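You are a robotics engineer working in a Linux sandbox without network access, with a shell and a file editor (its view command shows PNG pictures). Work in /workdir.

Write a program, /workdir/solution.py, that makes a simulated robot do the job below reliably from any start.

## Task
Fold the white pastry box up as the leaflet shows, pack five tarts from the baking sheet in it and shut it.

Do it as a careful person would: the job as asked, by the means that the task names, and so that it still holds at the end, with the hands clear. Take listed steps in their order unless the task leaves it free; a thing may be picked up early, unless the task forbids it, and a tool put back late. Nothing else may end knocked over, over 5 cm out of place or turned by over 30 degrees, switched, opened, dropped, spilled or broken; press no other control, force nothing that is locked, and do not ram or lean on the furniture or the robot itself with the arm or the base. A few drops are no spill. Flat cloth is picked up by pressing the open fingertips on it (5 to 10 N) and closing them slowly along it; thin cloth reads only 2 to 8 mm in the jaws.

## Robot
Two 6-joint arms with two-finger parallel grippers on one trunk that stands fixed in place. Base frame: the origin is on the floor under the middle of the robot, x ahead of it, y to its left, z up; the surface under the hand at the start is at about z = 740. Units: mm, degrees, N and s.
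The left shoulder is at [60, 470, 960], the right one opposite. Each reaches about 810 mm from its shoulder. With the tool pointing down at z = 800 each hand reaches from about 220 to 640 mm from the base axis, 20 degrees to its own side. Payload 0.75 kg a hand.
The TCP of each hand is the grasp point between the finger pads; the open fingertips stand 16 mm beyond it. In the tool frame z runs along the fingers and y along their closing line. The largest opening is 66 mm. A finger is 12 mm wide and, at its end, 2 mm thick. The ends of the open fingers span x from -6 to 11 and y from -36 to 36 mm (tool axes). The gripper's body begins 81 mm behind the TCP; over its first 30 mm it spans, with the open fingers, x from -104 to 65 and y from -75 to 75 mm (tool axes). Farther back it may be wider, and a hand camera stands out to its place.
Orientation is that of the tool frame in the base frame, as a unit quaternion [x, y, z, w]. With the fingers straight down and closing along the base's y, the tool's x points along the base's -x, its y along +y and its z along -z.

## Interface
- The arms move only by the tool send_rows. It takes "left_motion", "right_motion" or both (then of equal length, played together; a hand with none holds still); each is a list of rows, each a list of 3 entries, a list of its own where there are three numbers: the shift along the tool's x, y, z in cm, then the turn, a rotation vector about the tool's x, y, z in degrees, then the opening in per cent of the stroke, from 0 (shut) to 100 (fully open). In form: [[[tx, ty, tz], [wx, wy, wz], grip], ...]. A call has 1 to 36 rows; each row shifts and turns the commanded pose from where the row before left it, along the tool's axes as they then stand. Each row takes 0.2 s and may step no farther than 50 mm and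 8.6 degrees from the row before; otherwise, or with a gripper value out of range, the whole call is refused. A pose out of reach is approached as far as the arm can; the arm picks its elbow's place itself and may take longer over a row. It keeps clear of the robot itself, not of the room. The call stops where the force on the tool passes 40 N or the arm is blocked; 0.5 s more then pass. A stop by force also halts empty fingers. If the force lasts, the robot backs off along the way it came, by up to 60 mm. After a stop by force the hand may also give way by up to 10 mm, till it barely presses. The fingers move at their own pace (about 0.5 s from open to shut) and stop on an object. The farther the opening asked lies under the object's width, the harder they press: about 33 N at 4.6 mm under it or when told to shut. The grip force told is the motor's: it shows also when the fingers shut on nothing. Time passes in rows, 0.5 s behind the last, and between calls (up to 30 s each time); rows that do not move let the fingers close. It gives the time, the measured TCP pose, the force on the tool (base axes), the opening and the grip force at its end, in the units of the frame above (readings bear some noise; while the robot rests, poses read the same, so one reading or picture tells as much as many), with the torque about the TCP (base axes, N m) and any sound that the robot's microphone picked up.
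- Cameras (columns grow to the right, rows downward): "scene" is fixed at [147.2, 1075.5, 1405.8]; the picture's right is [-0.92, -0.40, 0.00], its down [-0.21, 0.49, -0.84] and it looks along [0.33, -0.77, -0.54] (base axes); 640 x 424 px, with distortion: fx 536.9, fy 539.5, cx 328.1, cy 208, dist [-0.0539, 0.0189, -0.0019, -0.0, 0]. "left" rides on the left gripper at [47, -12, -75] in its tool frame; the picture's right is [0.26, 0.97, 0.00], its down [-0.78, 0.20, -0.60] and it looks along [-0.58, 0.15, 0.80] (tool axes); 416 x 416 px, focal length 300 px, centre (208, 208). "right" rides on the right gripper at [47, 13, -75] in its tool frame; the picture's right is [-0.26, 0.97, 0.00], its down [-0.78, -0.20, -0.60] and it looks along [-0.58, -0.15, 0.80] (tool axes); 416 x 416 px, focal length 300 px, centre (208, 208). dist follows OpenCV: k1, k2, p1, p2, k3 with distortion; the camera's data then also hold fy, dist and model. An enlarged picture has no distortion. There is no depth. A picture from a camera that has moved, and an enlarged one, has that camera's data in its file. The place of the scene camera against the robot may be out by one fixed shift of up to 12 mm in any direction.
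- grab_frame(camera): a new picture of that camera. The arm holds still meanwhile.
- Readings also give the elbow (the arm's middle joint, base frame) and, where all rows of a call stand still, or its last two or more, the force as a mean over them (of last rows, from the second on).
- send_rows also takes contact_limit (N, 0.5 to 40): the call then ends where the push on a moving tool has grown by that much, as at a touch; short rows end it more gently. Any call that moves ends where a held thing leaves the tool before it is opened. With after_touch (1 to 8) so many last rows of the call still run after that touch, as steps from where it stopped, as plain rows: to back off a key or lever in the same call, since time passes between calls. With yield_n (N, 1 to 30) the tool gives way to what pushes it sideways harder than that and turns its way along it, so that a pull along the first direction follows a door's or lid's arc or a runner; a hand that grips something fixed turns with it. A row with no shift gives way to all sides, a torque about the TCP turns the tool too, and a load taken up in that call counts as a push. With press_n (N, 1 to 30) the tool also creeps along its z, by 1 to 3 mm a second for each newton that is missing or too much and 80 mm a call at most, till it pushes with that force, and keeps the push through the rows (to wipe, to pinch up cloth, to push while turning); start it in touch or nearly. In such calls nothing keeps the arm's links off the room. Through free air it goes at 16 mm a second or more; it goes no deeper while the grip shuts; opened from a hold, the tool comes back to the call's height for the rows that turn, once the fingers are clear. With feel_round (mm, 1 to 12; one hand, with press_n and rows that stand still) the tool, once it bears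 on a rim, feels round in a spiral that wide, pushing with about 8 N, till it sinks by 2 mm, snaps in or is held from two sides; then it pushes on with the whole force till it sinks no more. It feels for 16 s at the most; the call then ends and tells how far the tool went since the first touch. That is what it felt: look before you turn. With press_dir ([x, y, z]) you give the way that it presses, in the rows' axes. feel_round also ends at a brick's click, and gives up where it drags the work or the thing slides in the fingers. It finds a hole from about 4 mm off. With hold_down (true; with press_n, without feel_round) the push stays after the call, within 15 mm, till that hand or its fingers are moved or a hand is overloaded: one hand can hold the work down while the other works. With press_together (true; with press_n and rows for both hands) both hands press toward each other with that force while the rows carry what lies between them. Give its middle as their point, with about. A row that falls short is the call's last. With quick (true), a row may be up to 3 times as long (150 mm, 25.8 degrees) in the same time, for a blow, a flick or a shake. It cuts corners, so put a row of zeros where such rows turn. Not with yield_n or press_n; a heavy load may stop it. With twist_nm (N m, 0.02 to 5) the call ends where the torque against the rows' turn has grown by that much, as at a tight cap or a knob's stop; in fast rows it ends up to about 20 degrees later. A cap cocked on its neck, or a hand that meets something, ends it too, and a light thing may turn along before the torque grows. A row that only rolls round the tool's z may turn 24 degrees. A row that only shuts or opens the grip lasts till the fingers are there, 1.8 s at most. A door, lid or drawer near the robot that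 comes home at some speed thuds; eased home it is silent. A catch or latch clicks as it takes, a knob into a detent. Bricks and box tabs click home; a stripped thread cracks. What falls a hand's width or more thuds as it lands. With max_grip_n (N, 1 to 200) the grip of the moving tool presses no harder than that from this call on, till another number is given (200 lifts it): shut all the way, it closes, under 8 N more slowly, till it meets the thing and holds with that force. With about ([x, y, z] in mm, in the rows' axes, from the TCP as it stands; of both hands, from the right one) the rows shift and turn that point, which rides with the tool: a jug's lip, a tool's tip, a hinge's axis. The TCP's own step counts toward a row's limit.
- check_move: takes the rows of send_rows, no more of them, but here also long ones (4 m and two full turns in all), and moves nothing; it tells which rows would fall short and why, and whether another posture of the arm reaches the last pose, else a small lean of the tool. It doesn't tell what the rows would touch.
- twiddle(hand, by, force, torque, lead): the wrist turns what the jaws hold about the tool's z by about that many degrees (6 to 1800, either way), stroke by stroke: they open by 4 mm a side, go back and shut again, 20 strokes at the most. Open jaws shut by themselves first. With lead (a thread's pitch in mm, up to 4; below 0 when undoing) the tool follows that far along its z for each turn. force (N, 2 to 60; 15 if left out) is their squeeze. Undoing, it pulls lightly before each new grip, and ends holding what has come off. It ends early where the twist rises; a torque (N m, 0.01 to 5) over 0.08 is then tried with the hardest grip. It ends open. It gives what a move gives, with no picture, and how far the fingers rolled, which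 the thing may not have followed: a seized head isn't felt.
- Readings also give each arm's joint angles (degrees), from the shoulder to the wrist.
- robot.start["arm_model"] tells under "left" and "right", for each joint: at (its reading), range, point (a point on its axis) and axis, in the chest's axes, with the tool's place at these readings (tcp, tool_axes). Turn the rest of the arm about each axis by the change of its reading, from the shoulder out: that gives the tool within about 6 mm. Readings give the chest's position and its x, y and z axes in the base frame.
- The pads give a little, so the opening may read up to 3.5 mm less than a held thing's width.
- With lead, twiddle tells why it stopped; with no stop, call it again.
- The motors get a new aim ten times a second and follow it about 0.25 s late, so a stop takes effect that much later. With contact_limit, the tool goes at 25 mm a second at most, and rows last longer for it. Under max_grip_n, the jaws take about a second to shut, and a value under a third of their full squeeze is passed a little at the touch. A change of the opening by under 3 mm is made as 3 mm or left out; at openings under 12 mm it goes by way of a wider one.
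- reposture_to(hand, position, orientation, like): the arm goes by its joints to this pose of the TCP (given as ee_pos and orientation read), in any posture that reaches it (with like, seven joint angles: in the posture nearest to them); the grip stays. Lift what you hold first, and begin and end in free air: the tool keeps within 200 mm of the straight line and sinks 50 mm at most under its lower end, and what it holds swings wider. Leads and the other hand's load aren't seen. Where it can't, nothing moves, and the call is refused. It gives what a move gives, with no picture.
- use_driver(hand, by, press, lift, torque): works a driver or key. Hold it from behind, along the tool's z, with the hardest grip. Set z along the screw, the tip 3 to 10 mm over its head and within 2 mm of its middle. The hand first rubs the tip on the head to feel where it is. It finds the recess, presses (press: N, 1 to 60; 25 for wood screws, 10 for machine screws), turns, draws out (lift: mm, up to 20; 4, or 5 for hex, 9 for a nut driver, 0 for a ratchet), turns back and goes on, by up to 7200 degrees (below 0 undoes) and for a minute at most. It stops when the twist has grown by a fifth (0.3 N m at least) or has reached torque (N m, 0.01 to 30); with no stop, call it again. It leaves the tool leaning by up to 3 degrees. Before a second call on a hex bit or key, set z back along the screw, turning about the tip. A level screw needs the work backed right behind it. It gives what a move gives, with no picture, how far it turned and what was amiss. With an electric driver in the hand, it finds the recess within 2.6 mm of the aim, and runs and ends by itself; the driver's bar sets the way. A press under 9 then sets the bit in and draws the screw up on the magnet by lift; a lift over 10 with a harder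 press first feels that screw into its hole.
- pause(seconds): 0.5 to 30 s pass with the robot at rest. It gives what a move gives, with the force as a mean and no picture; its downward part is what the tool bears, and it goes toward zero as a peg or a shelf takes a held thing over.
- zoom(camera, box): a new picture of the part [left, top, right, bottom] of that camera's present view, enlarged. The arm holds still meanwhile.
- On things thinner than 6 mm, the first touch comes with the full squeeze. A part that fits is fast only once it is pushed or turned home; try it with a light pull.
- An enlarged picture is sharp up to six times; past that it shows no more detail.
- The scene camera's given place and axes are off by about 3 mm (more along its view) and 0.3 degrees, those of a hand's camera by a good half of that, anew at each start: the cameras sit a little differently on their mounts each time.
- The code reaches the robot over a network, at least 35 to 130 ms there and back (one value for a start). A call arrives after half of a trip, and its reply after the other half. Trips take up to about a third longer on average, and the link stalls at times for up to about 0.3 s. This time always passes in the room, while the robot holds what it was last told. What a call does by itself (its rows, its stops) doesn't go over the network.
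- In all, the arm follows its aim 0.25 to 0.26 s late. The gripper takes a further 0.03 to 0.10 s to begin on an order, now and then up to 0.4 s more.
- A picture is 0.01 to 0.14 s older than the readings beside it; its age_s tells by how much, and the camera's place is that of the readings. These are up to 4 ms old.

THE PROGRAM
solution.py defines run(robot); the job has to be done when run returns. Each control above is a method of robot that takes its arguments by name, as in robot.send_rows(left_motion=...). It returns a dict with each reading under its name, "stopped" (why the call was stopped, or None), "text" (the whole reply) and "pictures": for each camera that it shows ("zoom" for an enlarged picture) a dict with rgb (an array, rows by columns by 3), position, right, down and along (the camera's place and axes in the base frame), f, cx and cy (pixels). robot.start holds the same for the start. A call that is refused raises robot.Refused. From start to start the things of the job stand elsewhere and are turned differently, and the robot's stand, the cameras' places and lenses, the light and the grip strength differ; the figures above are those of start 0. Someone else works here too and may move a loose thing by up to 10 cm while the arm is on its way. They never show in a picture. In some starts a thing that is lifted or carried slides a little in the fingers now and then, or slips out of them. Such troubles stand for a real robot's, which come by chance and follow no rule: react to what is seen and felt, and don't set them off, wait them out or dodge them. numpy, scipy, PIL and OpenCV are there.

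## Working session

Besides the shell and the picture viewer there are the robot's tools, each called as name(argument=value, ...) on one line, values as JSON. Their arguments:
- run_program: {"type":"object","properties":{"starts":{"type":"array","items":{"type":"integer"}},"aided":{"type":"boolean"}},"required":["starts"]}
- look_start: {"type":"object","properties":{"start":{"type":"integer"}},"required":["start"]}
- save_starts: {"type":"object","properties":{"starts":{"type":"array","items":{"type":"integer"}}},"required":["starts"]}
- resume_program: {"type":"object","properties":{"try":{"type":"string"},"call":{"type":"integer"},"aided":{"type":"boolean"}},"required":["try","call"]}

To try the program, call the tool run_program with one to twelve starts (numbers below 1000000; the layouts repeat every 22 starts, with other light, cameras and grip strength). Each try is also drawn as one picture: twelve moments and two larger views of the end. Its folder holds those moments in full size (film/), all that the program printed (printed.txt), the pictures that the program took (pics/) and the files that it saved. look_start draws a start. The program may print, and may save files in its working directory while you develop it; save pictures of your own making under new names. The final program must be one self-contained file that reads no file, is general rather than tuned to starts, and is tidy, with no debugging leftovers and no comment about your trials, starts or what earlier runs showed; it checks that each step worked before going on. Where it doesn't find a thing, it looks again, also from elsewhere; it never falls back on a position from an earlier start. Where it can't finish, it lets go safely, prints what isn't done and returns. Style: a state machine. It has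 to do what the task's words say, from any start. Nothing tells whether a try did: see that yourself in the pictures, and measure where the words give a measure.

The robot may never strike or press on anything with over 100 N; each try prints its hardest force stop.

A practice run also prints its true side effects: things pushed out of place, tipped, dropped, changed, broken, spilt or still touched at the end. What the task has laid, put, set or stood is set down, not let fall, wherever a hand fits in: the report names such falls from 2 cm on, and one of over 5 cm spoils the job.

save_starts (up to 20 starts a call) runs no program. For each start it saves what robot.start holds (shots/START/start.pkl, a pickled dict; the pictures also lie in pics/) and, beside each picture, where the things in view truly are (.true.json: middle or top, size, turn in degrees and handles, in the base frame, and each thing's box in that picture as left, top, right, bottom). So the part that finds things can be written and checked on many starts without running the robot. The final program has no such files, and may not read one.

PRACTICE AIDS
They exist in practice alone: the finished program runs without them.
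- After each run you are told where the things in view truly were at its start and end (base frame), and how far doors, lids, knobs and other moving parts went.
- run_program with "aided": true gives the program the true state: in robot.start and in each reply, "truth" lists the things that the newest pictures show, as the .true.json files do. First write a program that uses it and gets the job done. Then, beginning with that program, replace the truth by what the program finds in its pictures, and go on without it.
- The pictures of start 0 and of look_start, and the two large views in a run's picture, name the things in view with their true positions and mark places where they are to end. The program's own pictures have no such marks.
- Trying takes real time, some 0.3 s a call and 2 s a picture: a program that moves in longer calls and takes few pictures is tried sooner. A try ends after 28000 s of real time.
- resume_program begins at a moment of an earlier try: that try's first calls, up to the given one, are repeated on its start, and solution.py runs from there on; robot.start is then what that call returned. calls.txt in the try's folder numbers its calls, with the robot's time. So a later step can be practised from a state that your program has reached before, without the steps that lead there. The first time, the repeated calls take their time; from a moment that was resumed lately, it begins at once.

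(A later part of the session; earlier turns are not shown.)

View /workdir/runs/071_start42/film.png

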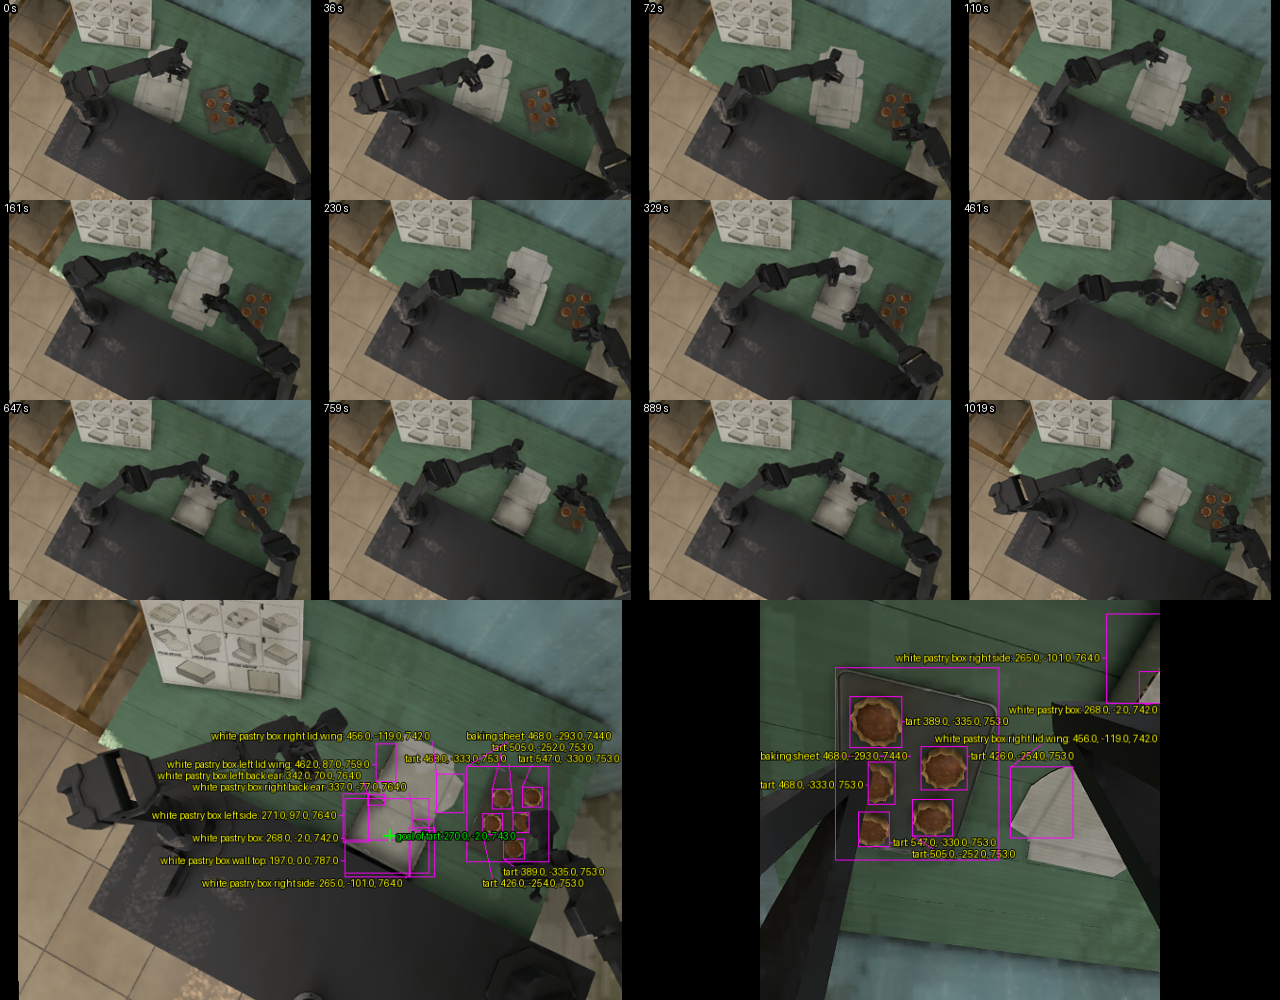

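```bash
cd /workdir && python -c "
import cv2,numpy as np
d='runs/071_start42/pics/'
def row(n): 
    ims=[cv2.imread(d+f'{n+k:03d}_{c}.png') for k,c in enumerate(('left','right','zoom'))]
    return np.hstack([cv2.resize(i,None,fx=480/i.shape[0],fy=480/i.shape[0]) for i in ims])
R=[row(n) for n in (342,360,364)]; w=min(r.shape[1] for r in R)
cv2.imwrite('dev/v.png',np.vstack([r[:,:w] for r in R]))"; cat runs/071_start42/pics/344_zoom.json; cat runs/071_start42/pics/342_left.json
```

```text
{"position": [118.3, 119.0, 1834.3], "right": [0.4391, -0.8984, 0.0], "down": [-0.8844, -0.4323, -0.1757], "along": [0.1579, 0.0772, -0.9844], "f": 1340.4, "cx": 55.7, "cy": 240.0, "age_s": 0.019}{"position": [214.5, 55.4, 1005.1], "right": [0.2082, 0.9765, -0.0553], "down": [0.6505, -0.096, 0.7535], "along": [0.7305, -0.1928, -0.6552], "f": 299.5, "cx": 208.0, "cy": 208.0, "age_s": 0.016}
```

View /workdir/dev/v.png

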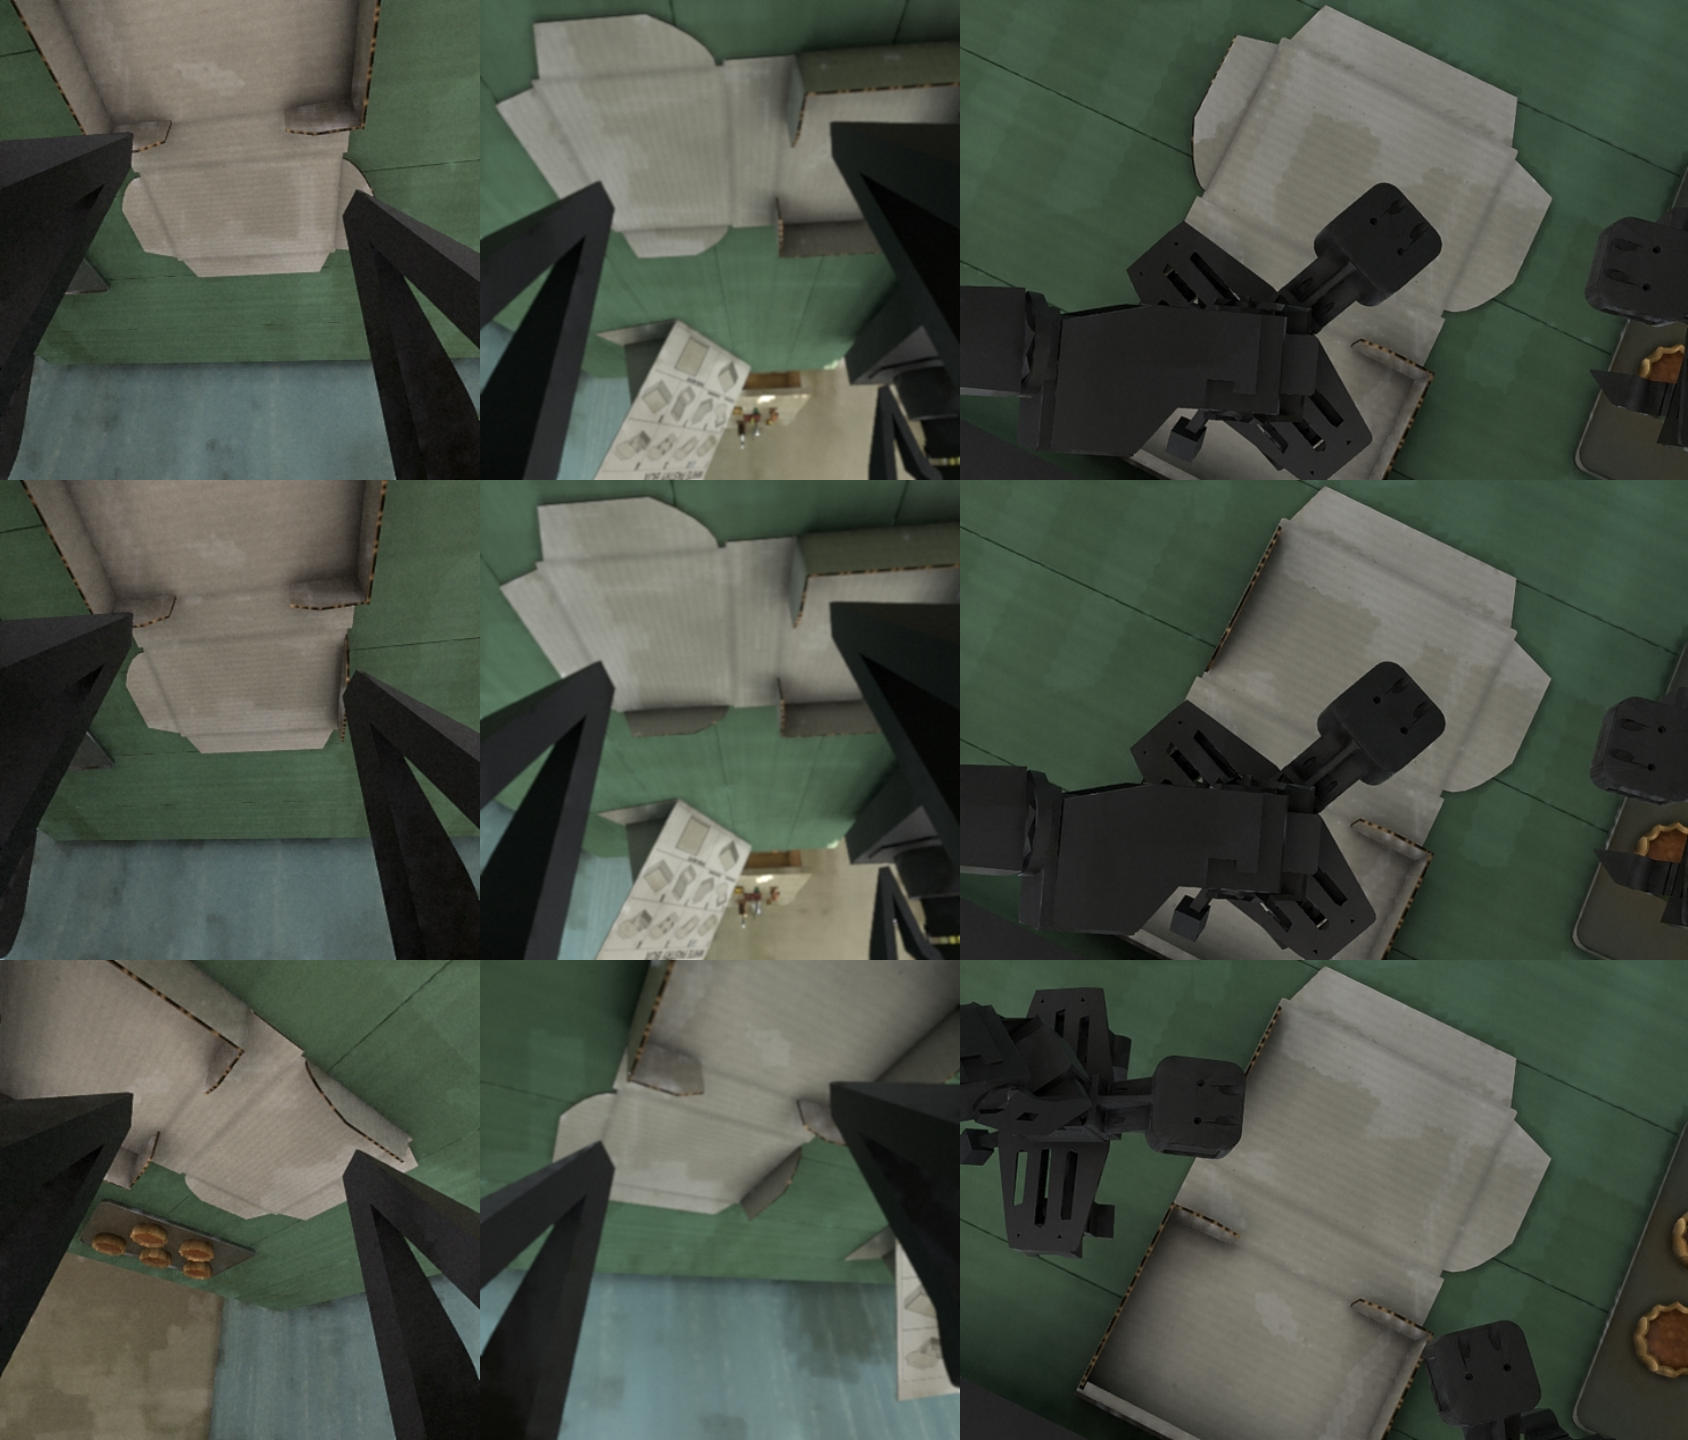

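save_starts(starts=[42,35])

```text
shots/42: start.pkl, pics/000_scene.true.json, pics/000_right.true.json, pics/000_left.true.json
shots/35: start.pkl, pics/000_scene.true.json, pics/000_right.true.json, pics/000_left.true.json
```

```bash
cd /workdir && for d in runs/06[457]_start*; do echo -n "${d:5} "; awk '/STATE place/{f=1} /STATE sides/{f=0;exit} f||/MARK/' $d/log.txt | grep -E "MARK|dragged" | sed -E 's/MARK [0-9]+ call [0-9]+ t=[0-9]+ box\[[^]]*\]//; s/ +[0-9]+ dragged/ d/; s/array\(//g; s/\.//g; s/, -?0\]\)/]/g; s/ +/ /g; s/[lr]:lag\[[^]]*\]//g; s/ g0//g; s/F\[ ?-?[0-9]+ +-?[0-9]+ +/Fz/g' | uniq | tail -n +2 | tr '\n' ' ' | cut -c1-330; echo; done
```

```text
064_start0 [317,130,-10]   d [[-1, -1]] [387,35,-8]  Fz14] [387,35,-8]   d [[ 1, 0], [-3, -6]] [387,38,-3]  Fz2]  Fz14]  d [[-1, -2], [-3, -5]] [387,37,-3]  Fz20]  Fz11]  d [[-0, 0], [-2, -1]] [387,34,-2]  Fz20]  Fz2] [386,34,-2]  

064_start1 [402,285,-3]   d [[-10, -9, -0])] [396,41,4]  Fz16]  d [[-4, -1]] [390,33,4]  Fz13] [388,34,4]  

064_start11 [347,117,18]   d [[-4, -4]] [395,31,21]  Fz15]  d [[-4, -2]] [396,29,21]  Fz16]  d [[-4, -2]] [396,29,21]  Fz10] [395,29,21]   d [[-3, -5], [-4, 9]] [396,18,6]  Fz14]  Fz3]  d [[-5, -5], [-4, 7]] [396,19,5]  Fz14]  Fz22]  d [[-6, -6], [-3, 1]] [396,23,4]  Fz8]  Fz23] [390,29,3]  

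064_start13 [332,233,-32]   d [[-3, -6]] [393,44,-29]  Fz14]  d [[-4, -2]] [394,39,-29]  Fz17]  d [[-4, -0]] [394,38,-29]  Fz12] [389,41,-29]   d [[-1, 5], [-3, -8]] [395,43,-11]  Fz10]  Fz15]  d [[-5, 2], [-3, -5]] [396,42,-10]  Fz19]  Fz11]  d [[-4, 3], [-2, -2]] [396,40,-10]  Fz18]  Fz1] [394,38,-10]   d [[-2, 4], [ -7, -10, -0])] [396,3

064_start14 [293,112,18]   d [[ 3, -1]] [378,30,19]  Fz9] [378,31,19]   d [[-3, -8], [-2, 6]] [384,25,10]  Fz16]  Fz2]  d [[-6, -6], [-1, 4]] [385,26,9]  Fz13]  Fz20]  d [[-7, -4], [-2, 2]] [386,27,9]  Fz9]  Fz21] [387,30,9]   d [[-3, -5], [-3, 7]] [387,25,4]  Fz16]  Fz3]  d [[-4, -5], [-3, 5]] [388,26,3]  Fz15]  Fz23]  d [[-5, -5], [-3, 1]

064_start15 [338,277,3]   d [[-6, -4]] [387,41,6]  Fz14]  d [[-5, -3]] [387,40,6]  Fz14]  d [[-5, -1]] [387,38,6]  Fz12] [380,36,6]   d [[-2, -5], [-2, 6]] [385,27,3]  Fz15]  Fz2]  d [[-4, -4], [-2, 5]] [386,28,2]  Fz15]  Fz19]  d [[-5, -4], [-3, 4]] [386,29,2]  Fz14]  Fz24] [385,30,2]  

064_start16 [348,258,-14]   d [[-5, -4]] [392,35,-10]  Fz12]  d [[-5, -3]] [393,35,-10]  Fz14]  d [[-5, -3]] [392,34,-10]  Fz12] [389,33,-10]   d [[-4, 4], [-8, -8]] [391,35,-8]  Fz14]  Fz17]  d [[-4, 4], [-8, -8]] [391,35,-8]  Fz18]  Fz17]  d [[-4, 4], [-6, -3]] [390,34,-8]  Fz16]  Fz15] [388,34,-6]   d [[-1, 1], [-5, -7]] [391,34,-4]  Fz1

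064_start17 [312,84,3]   d [[ 5, -0]] [381,31,4]  Fz12]  d [[ 1, 2]] [384,28,4]  Fz13] [383,30,4]  

064_start19 [396,314,-5]   d [[-10, -9, -0])] [397,40,2]  Fz19]  d [[-8, -5]] [395,36,2]  Fz8]  d [[ 3, 4]] [384,27,2]  Fz12] [382,28,2]  

064_start4 [365,339,3]   d [[-3, -6]] [389,55,7]  Fz12]  d [[-4, -2]] [389,51,7]  Fz11] [388,53,7]   d [[-2, -7], [ 0, 7]] [389,31,3]  Fz14]  Fz1]  d [[-4, -5], [-0, 6, 0])] [390,32,2]  Fz14]  Fz22]  d [[-5, -2], [-3, 1]] [391,33,2]  Fz9]  Fz21] [390,34,2]  

064_start6 [377,318,0]   d [[-9, -8]] [394,43,7]  Fz19]  d [[-7, -5]] [392,39,7]  Fz12]  d [[ 1, 2]] [384,33,7]  Fz12] [384,34,7]   d [[ 1, -5], [-1, 5]] [384,31,5]  Fz15]  Fz6]  d [[-2, -2], [-1, 3]] [385,32,4]  Fz15]  Fz18] [384,32,4]  

064_start9 [251,224,1]   d [[-2, -1]] [391,30,6]  Fz15] [390,32,6]   d [[-0, -4], [ 0, 7]] [389,24,3]  Fz14]  Fz1]  d [[-3, -2], [-0, 4]] [391,25,2]  Fz12]  Fz22]  d [[-4, -2], [-2, 1]] [391,26,1]  Fz8]  Fz21] [390,26,2]  

065_start0 [317,130,-10]   d [[-0, -0]] [388,35,-8]  Fz14] [388,35,-8]   d [[-0, 1], [-4, -6]] [387,38,-4]  Fz2]  Fz13]  d [[-1, -1], [-3, -5]] [387,38,-3]  Fz21]  Fz10]  d [[-1, 0], [-2, -4]] [387,37,-3]  Fz19]  Fz4] [385,35,-2]  

065_start10 [315,187,8]   d [[-3, -4]] [385,36,12]  Fz19]  d [[-4, -2]] [385,35,12]  Fz15]  d [[-4, -1]] [385,34,12]  Fz13] [384,36,12]   d [[-2, -6], [-4, 7]] [385,25,4]  Fz16]  Fz3]  d [[-5, -4], [-4, 5]] [386,26,3]  Fz17]  Fz18]  d [[-5, -4], [-5, 5]] [387,26,3]  Fz12]  Fz22] [384,29,2]  

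065_start12 [340,175,6]   d [[-3, -2]] [390,35,8]  Fz15]  d [[-4, -2]] [390,35,8]  Fz11]  d [[-2, -2]] [389,34,8]  Fz6] [388,36,7]   d [[ 0, -4], [ 1, 6]] [389,26,3]  Fz15]  Fz2]  d [[-3, -2], [-0, 4]] [391,28,2]  Fz13]  Fz22]  d [[-4, -2], [-2, -0]] [391,28,2]  Fz6]  Fz21] [390,28,2]  

065_start13 [332,233,-32]   d [[-3, -5]] [394,39,-29]  Fz14]  d [[-3, -3]] [394,37,-29]  Fz14]  d [[-3, -1]] [394,35,-29]  Fz13] [392,37,-29]   d [[-3, 3], [ 0, -6]] [395,42,-8]  Fz2]  Fz13]  d [[-4, 3], [ 1, -5]] [396,41,-8]  Fz23]  Fz12]  d [[-4, 3], [-0, -1]] [396,39,-8]  Fz22]  Fz6] [396,38,-8]   d [[-1, 6], [-9, -9]] [396,37,-7]  Fz16]

065_start16 [348,258,-14]   d [[-5, -5]] [393,37,-10]  Fz9]  d [[-6, -3]] [393,37,-10]  Fz13]  d [[-4, -2]] [391,35,-10]  Fz11] [388,34,-10]   d [[-4, 5], [-8, -8]] [390,35,-9]  Fz15]  Fz17]  d [[-5, 3], [-8, -8]] [390,35,-9]  Fz16]  Fz15]  d [[-5, 4], [-5, -1]] [389,34,-9]  Fz14]  Fz8] [384,33,-7]   d [[-1, 3], [-3, -3]] [389,32,-3]  Fz12]

065_start17 [312,84,3]   d [[ 4, 1]] [383,28,4]  Fz17]  d [[ 1, 3]] [386,26,4]  Fz4] [384,29,4]  

065_start2 [387,241,2]   d [[-4, -5, 0])] [396,44,7]  Fz13]  d [[-2, 2, 0])] [394,38,8]  Fz9] [393,40,7]   d [[-2, -4], [-0, 7]] [392,30,2]  Fz14]  Fz1]  d [[-2, -4], [-0, 7]] [392,30,2]  Fz13]  Fz22]  d [[-3, -4], [-3, -0]] [392,31,2]  Fz12]  Fz20] [388,31,1]  

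065_start4 [365,339,3]   d [[-4, -6]] [390,53,8]  Fz12]  d [[-4, -1]] [389,48,8]  Fz13] [388,49,8]   d [[-1, -6], [ 1, 7]] [389,31,3]  Fz13]  Fz-1]  d [[-3, -4], [0, 6]] [390,31,2]  Fz12]  Fz22]  d [[-5, -3], [-3, 0, 0])] [391,32,2]  Fz11]  Fz20] [387,31,3]  

065_start5 [396,208,13]   d [[-3, -6]] [397,38,18]  Fz13]  d [[-3, -0]] [396,33,18]  Fz12] [395,34,18]   d [[-1, -6], [-5, 8]] [396,24,7]  Fz14]  Fz5]  d [[-5, -4], [-5, 5]] [397,26,6]  Fz14]  Fz21]  d [[-5, -4], [-5, 4]] [397,27,6]  Fz10]  Fz22] [395,29,5]  

065_start6 [377,318,0]   d [[-9, -7]] [393,40,6]  Fz10]  d [[-8, -5]] [392,38,7]  Fz16]  d [[ 2, 4]] [383,29,7]  Fz12] [380,31,7]   d [[ 0, -5], [-0, 3]] [386,32,3]  Fz14]  Fz12]  d [[-4, -3], [-1, 1]] [388,33,2]  Fz15]  Fz13]  d [[-4, -3], [-1, 1]] [388,33,2]  Fz9]  Fz13] [387,33,2]  

065_start8 [300,224,-10]   d [[-3, -2]] [388,34,-5]  Fz8] [388,34,-5]  

065_start9 [252,225,2]  [266,202,2]   d [[-1, -2]] [388,32,7]  Fz9] [387,32,7]   d [[ 1, -7], [-0, 6]] [390,25,2]  Fz13]  Fz2]  d [[-4, -3], [-1, 3]] [392,26,1]  Fz13]  Fz19]  d [[-5, -2], [-2, 3]] [392,26,1]  Fz10]  Fz19] [391,27,1]  

067_start22 [317,130,-10]   d [[ 0, -1]] [384,37,-9]  Fz13] [384,38,-9]   d [[-2, 4], [-6, -6]] [385,39,-8]  Fz13]  Fz15]  d [[-3, 3], [-6, -6]] [385,39,-8]  Fz14]  Fz13]  d [[-4, 3], [-5, -5]] [385,38,-8]  Fz17]  Fz9] [381,36,-7]   d [[-3, 4], [-4, -4]] [384,35,-4]  Fz14]  Fz15]  d [[-3, 3], [-4, -4]] [384,35,-4]  Fz15]  Fz15]  d [[-3, 3],

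067_start23 [402,285,-3]   d [[-9, -8]] [395,41,5]  Fz14]  d [[-5, -2]] [391,35,5]  Fz13]  d [[-0, 2]] [386,31,5]  Fz10] [385,32,5]  

067_start24 [387,241,2]   d [[-7, -6]] [399,42,3]  Fz13]  d [[-3, -1]] [395,36,3]  Fz12] [394,37,3]  

067_start25 [433,244,23]   d [[-9, -7]] [401,44,26]  Fz16]  d [[-6, -1]] [398,38,26]  Fz14]  d [[ 0, 3]] [392,34,26]  Fz10] [391,34,26]   d [[-3, -7], [-4, 8]] [395,19,8]  Fz17]  Fz2]  d [[-7, -5], [-4, 5]] [397,21,7]  Fz14]  Fz20]  d [[-2, -3], [-3, 1]] [396,24,6]  Fz1]  Fz21] [395,24,7]   d [[-2, -7], [-9, 9]] [396,24,5]  Fz16]  Fz13]  d 

067_start26 [365,339,3]   d [[-6, -7]] [393,44,8]  Fz16]  d [[-5, -1]] [392,39,8]  Fz14]  d [[-5, -1]] [391,38,8]  Fz11] [382,34,8]   d [[-1, -4], [-1, 7]] [386,24,3]  Fz15]  Fz2]  d [[-4, -3], [-2, 6]] [387,25,2]  Fz14]  Fz21]  d [[-5, -3], [-2, 4]] [388,27,2]  Fz8]  Fz25] [388,29,2]  

067_start29 [323,147,32]   d [[-2, -2]] [387,32,35]  Fz14] [387,33,35]   d [[-3, -6], [-3, 8]] [394,15,11]  Fz15]  Fz2]  d [[-5, -5], [-3, 7]] [395,16,11]  Fz13]  Fz23]  d [[-5, -6], [-4, 2]] [395,17,10]  Fz9]  Fz21] [393,18,10]   d [[-3, -8], [-11, 12, -0])] [395,19,8]  Fz16]  Fz15]  d [[-6, -4], [-9, 6]] [395,22,5]  Fz13]  Fz14]  d [[-1, 

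067_start32 [315,187,8]   d [[-5, -4]] [384,36,11]  Fz14]  d [[-5, -2]] [384,35,11]  Fz13]  d [[-5, -2]] [384,34,11]  Fz8] [381,34,11]   d [[-1, -4], [-2, 6]] [383,24,4]  Fz14]  Fz2]  d [[-4, -2], [-3, 5]] [384,25,3]  Fz14]  Fz22]  d [[-3, -3], [-2, 2]] [384,27,3]  Fz3]  Fz22] [383,28,3]  

067_start33 [347,117,18]   d [[-3, -3]] [389,36,20]  Fz17]  d [[-3, -1]] [389,35,20]  Fz14] [389,35,20]   d [[-2, -7], [-4, 8]] [393,21,6]  Fz15]  Fz3]  d [[-5, -4], [-4, 5]] [394,23,5]  Fz15]  Fz20]  d [[-6, -4], [-4, 4]] [395,24,5]  Fz10]  Fz21] [392,27,4]  

067_start36 [293,112,18]   d [[ 2, 1]] [379,29,19]  Fz15] [379,29,19]   d [[-2, -4], [-3, 6]] [386,21,6]  Fz17]  Fz2]  d [[-3, -3], [-3, 4]] [387,22,5]  Fz16]  Fz22]  d [[-4, -3], [-3, 4]] [387,23,5]  Fz11]  Fz23] [385,25,5]  

067_start37 [337,277,3]   d [[-5, -4]] [389,42,7]  Fz16]  d [[-5, -3]] [389,41,8]  Fz14]  d [[-3, -0]] [387,38,8]  Fz9] [385,39,7]   d [[-0, -5], [-0, 7]] [387,30,3]  Fz16]  Fz3]  d [[-4, -2], [-2, 5]] [389,31,1]  Fz15]  Fz22]  d [[-4, -2], [-2, 4]] [389,31,1]  Fz7]  Fz24] [389,36,1]  

067_start40 [320,159,21]   d [[-4, -3]] [387,35,24]  Fz13]  d [[-4, -3]] [387,35,24]  Fz14]  d [[-4, -1]] [388,33,24]  Fz12] [387,34,24]   d [[-4, -6], [-4, 8]] [391,21,7]  Fz15]  Fz2]  d [[-5, -5], [-4, 5]] [392,22,6]  Fz15]  Fz21]  d [[-6, -5], [-4, 3]] [392,23,6]  Fz12]  Fz23] [390,26,5]   d [[-2, -9], [-8, 8]] [391,26,5]  Fz17]  Fz14]  

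067_start41 [396,314,-5]   d [[-8, -9]] [397,51,-2]  Fz16]  d [[-6, -1]] [395,43,-2]  Fz15]  d [[ 1, 2]] [388,40,-2]  Fz4] [387,41,-2]  
```

```bash
cd /workdir && ls && wc -l src/*
```

```text
__pycache__
dev
pics
runs
shots
solution.py
src
src_063
src_065
src_067
src_070
src_071
start0
  247 src/a_geometry.py
  426 src/b_vision.py
  212 src/c_rig.py
  494 src/d_hands.py
  136 src/e_tarts.py
  283 src/f_job.py
 1798 total
```

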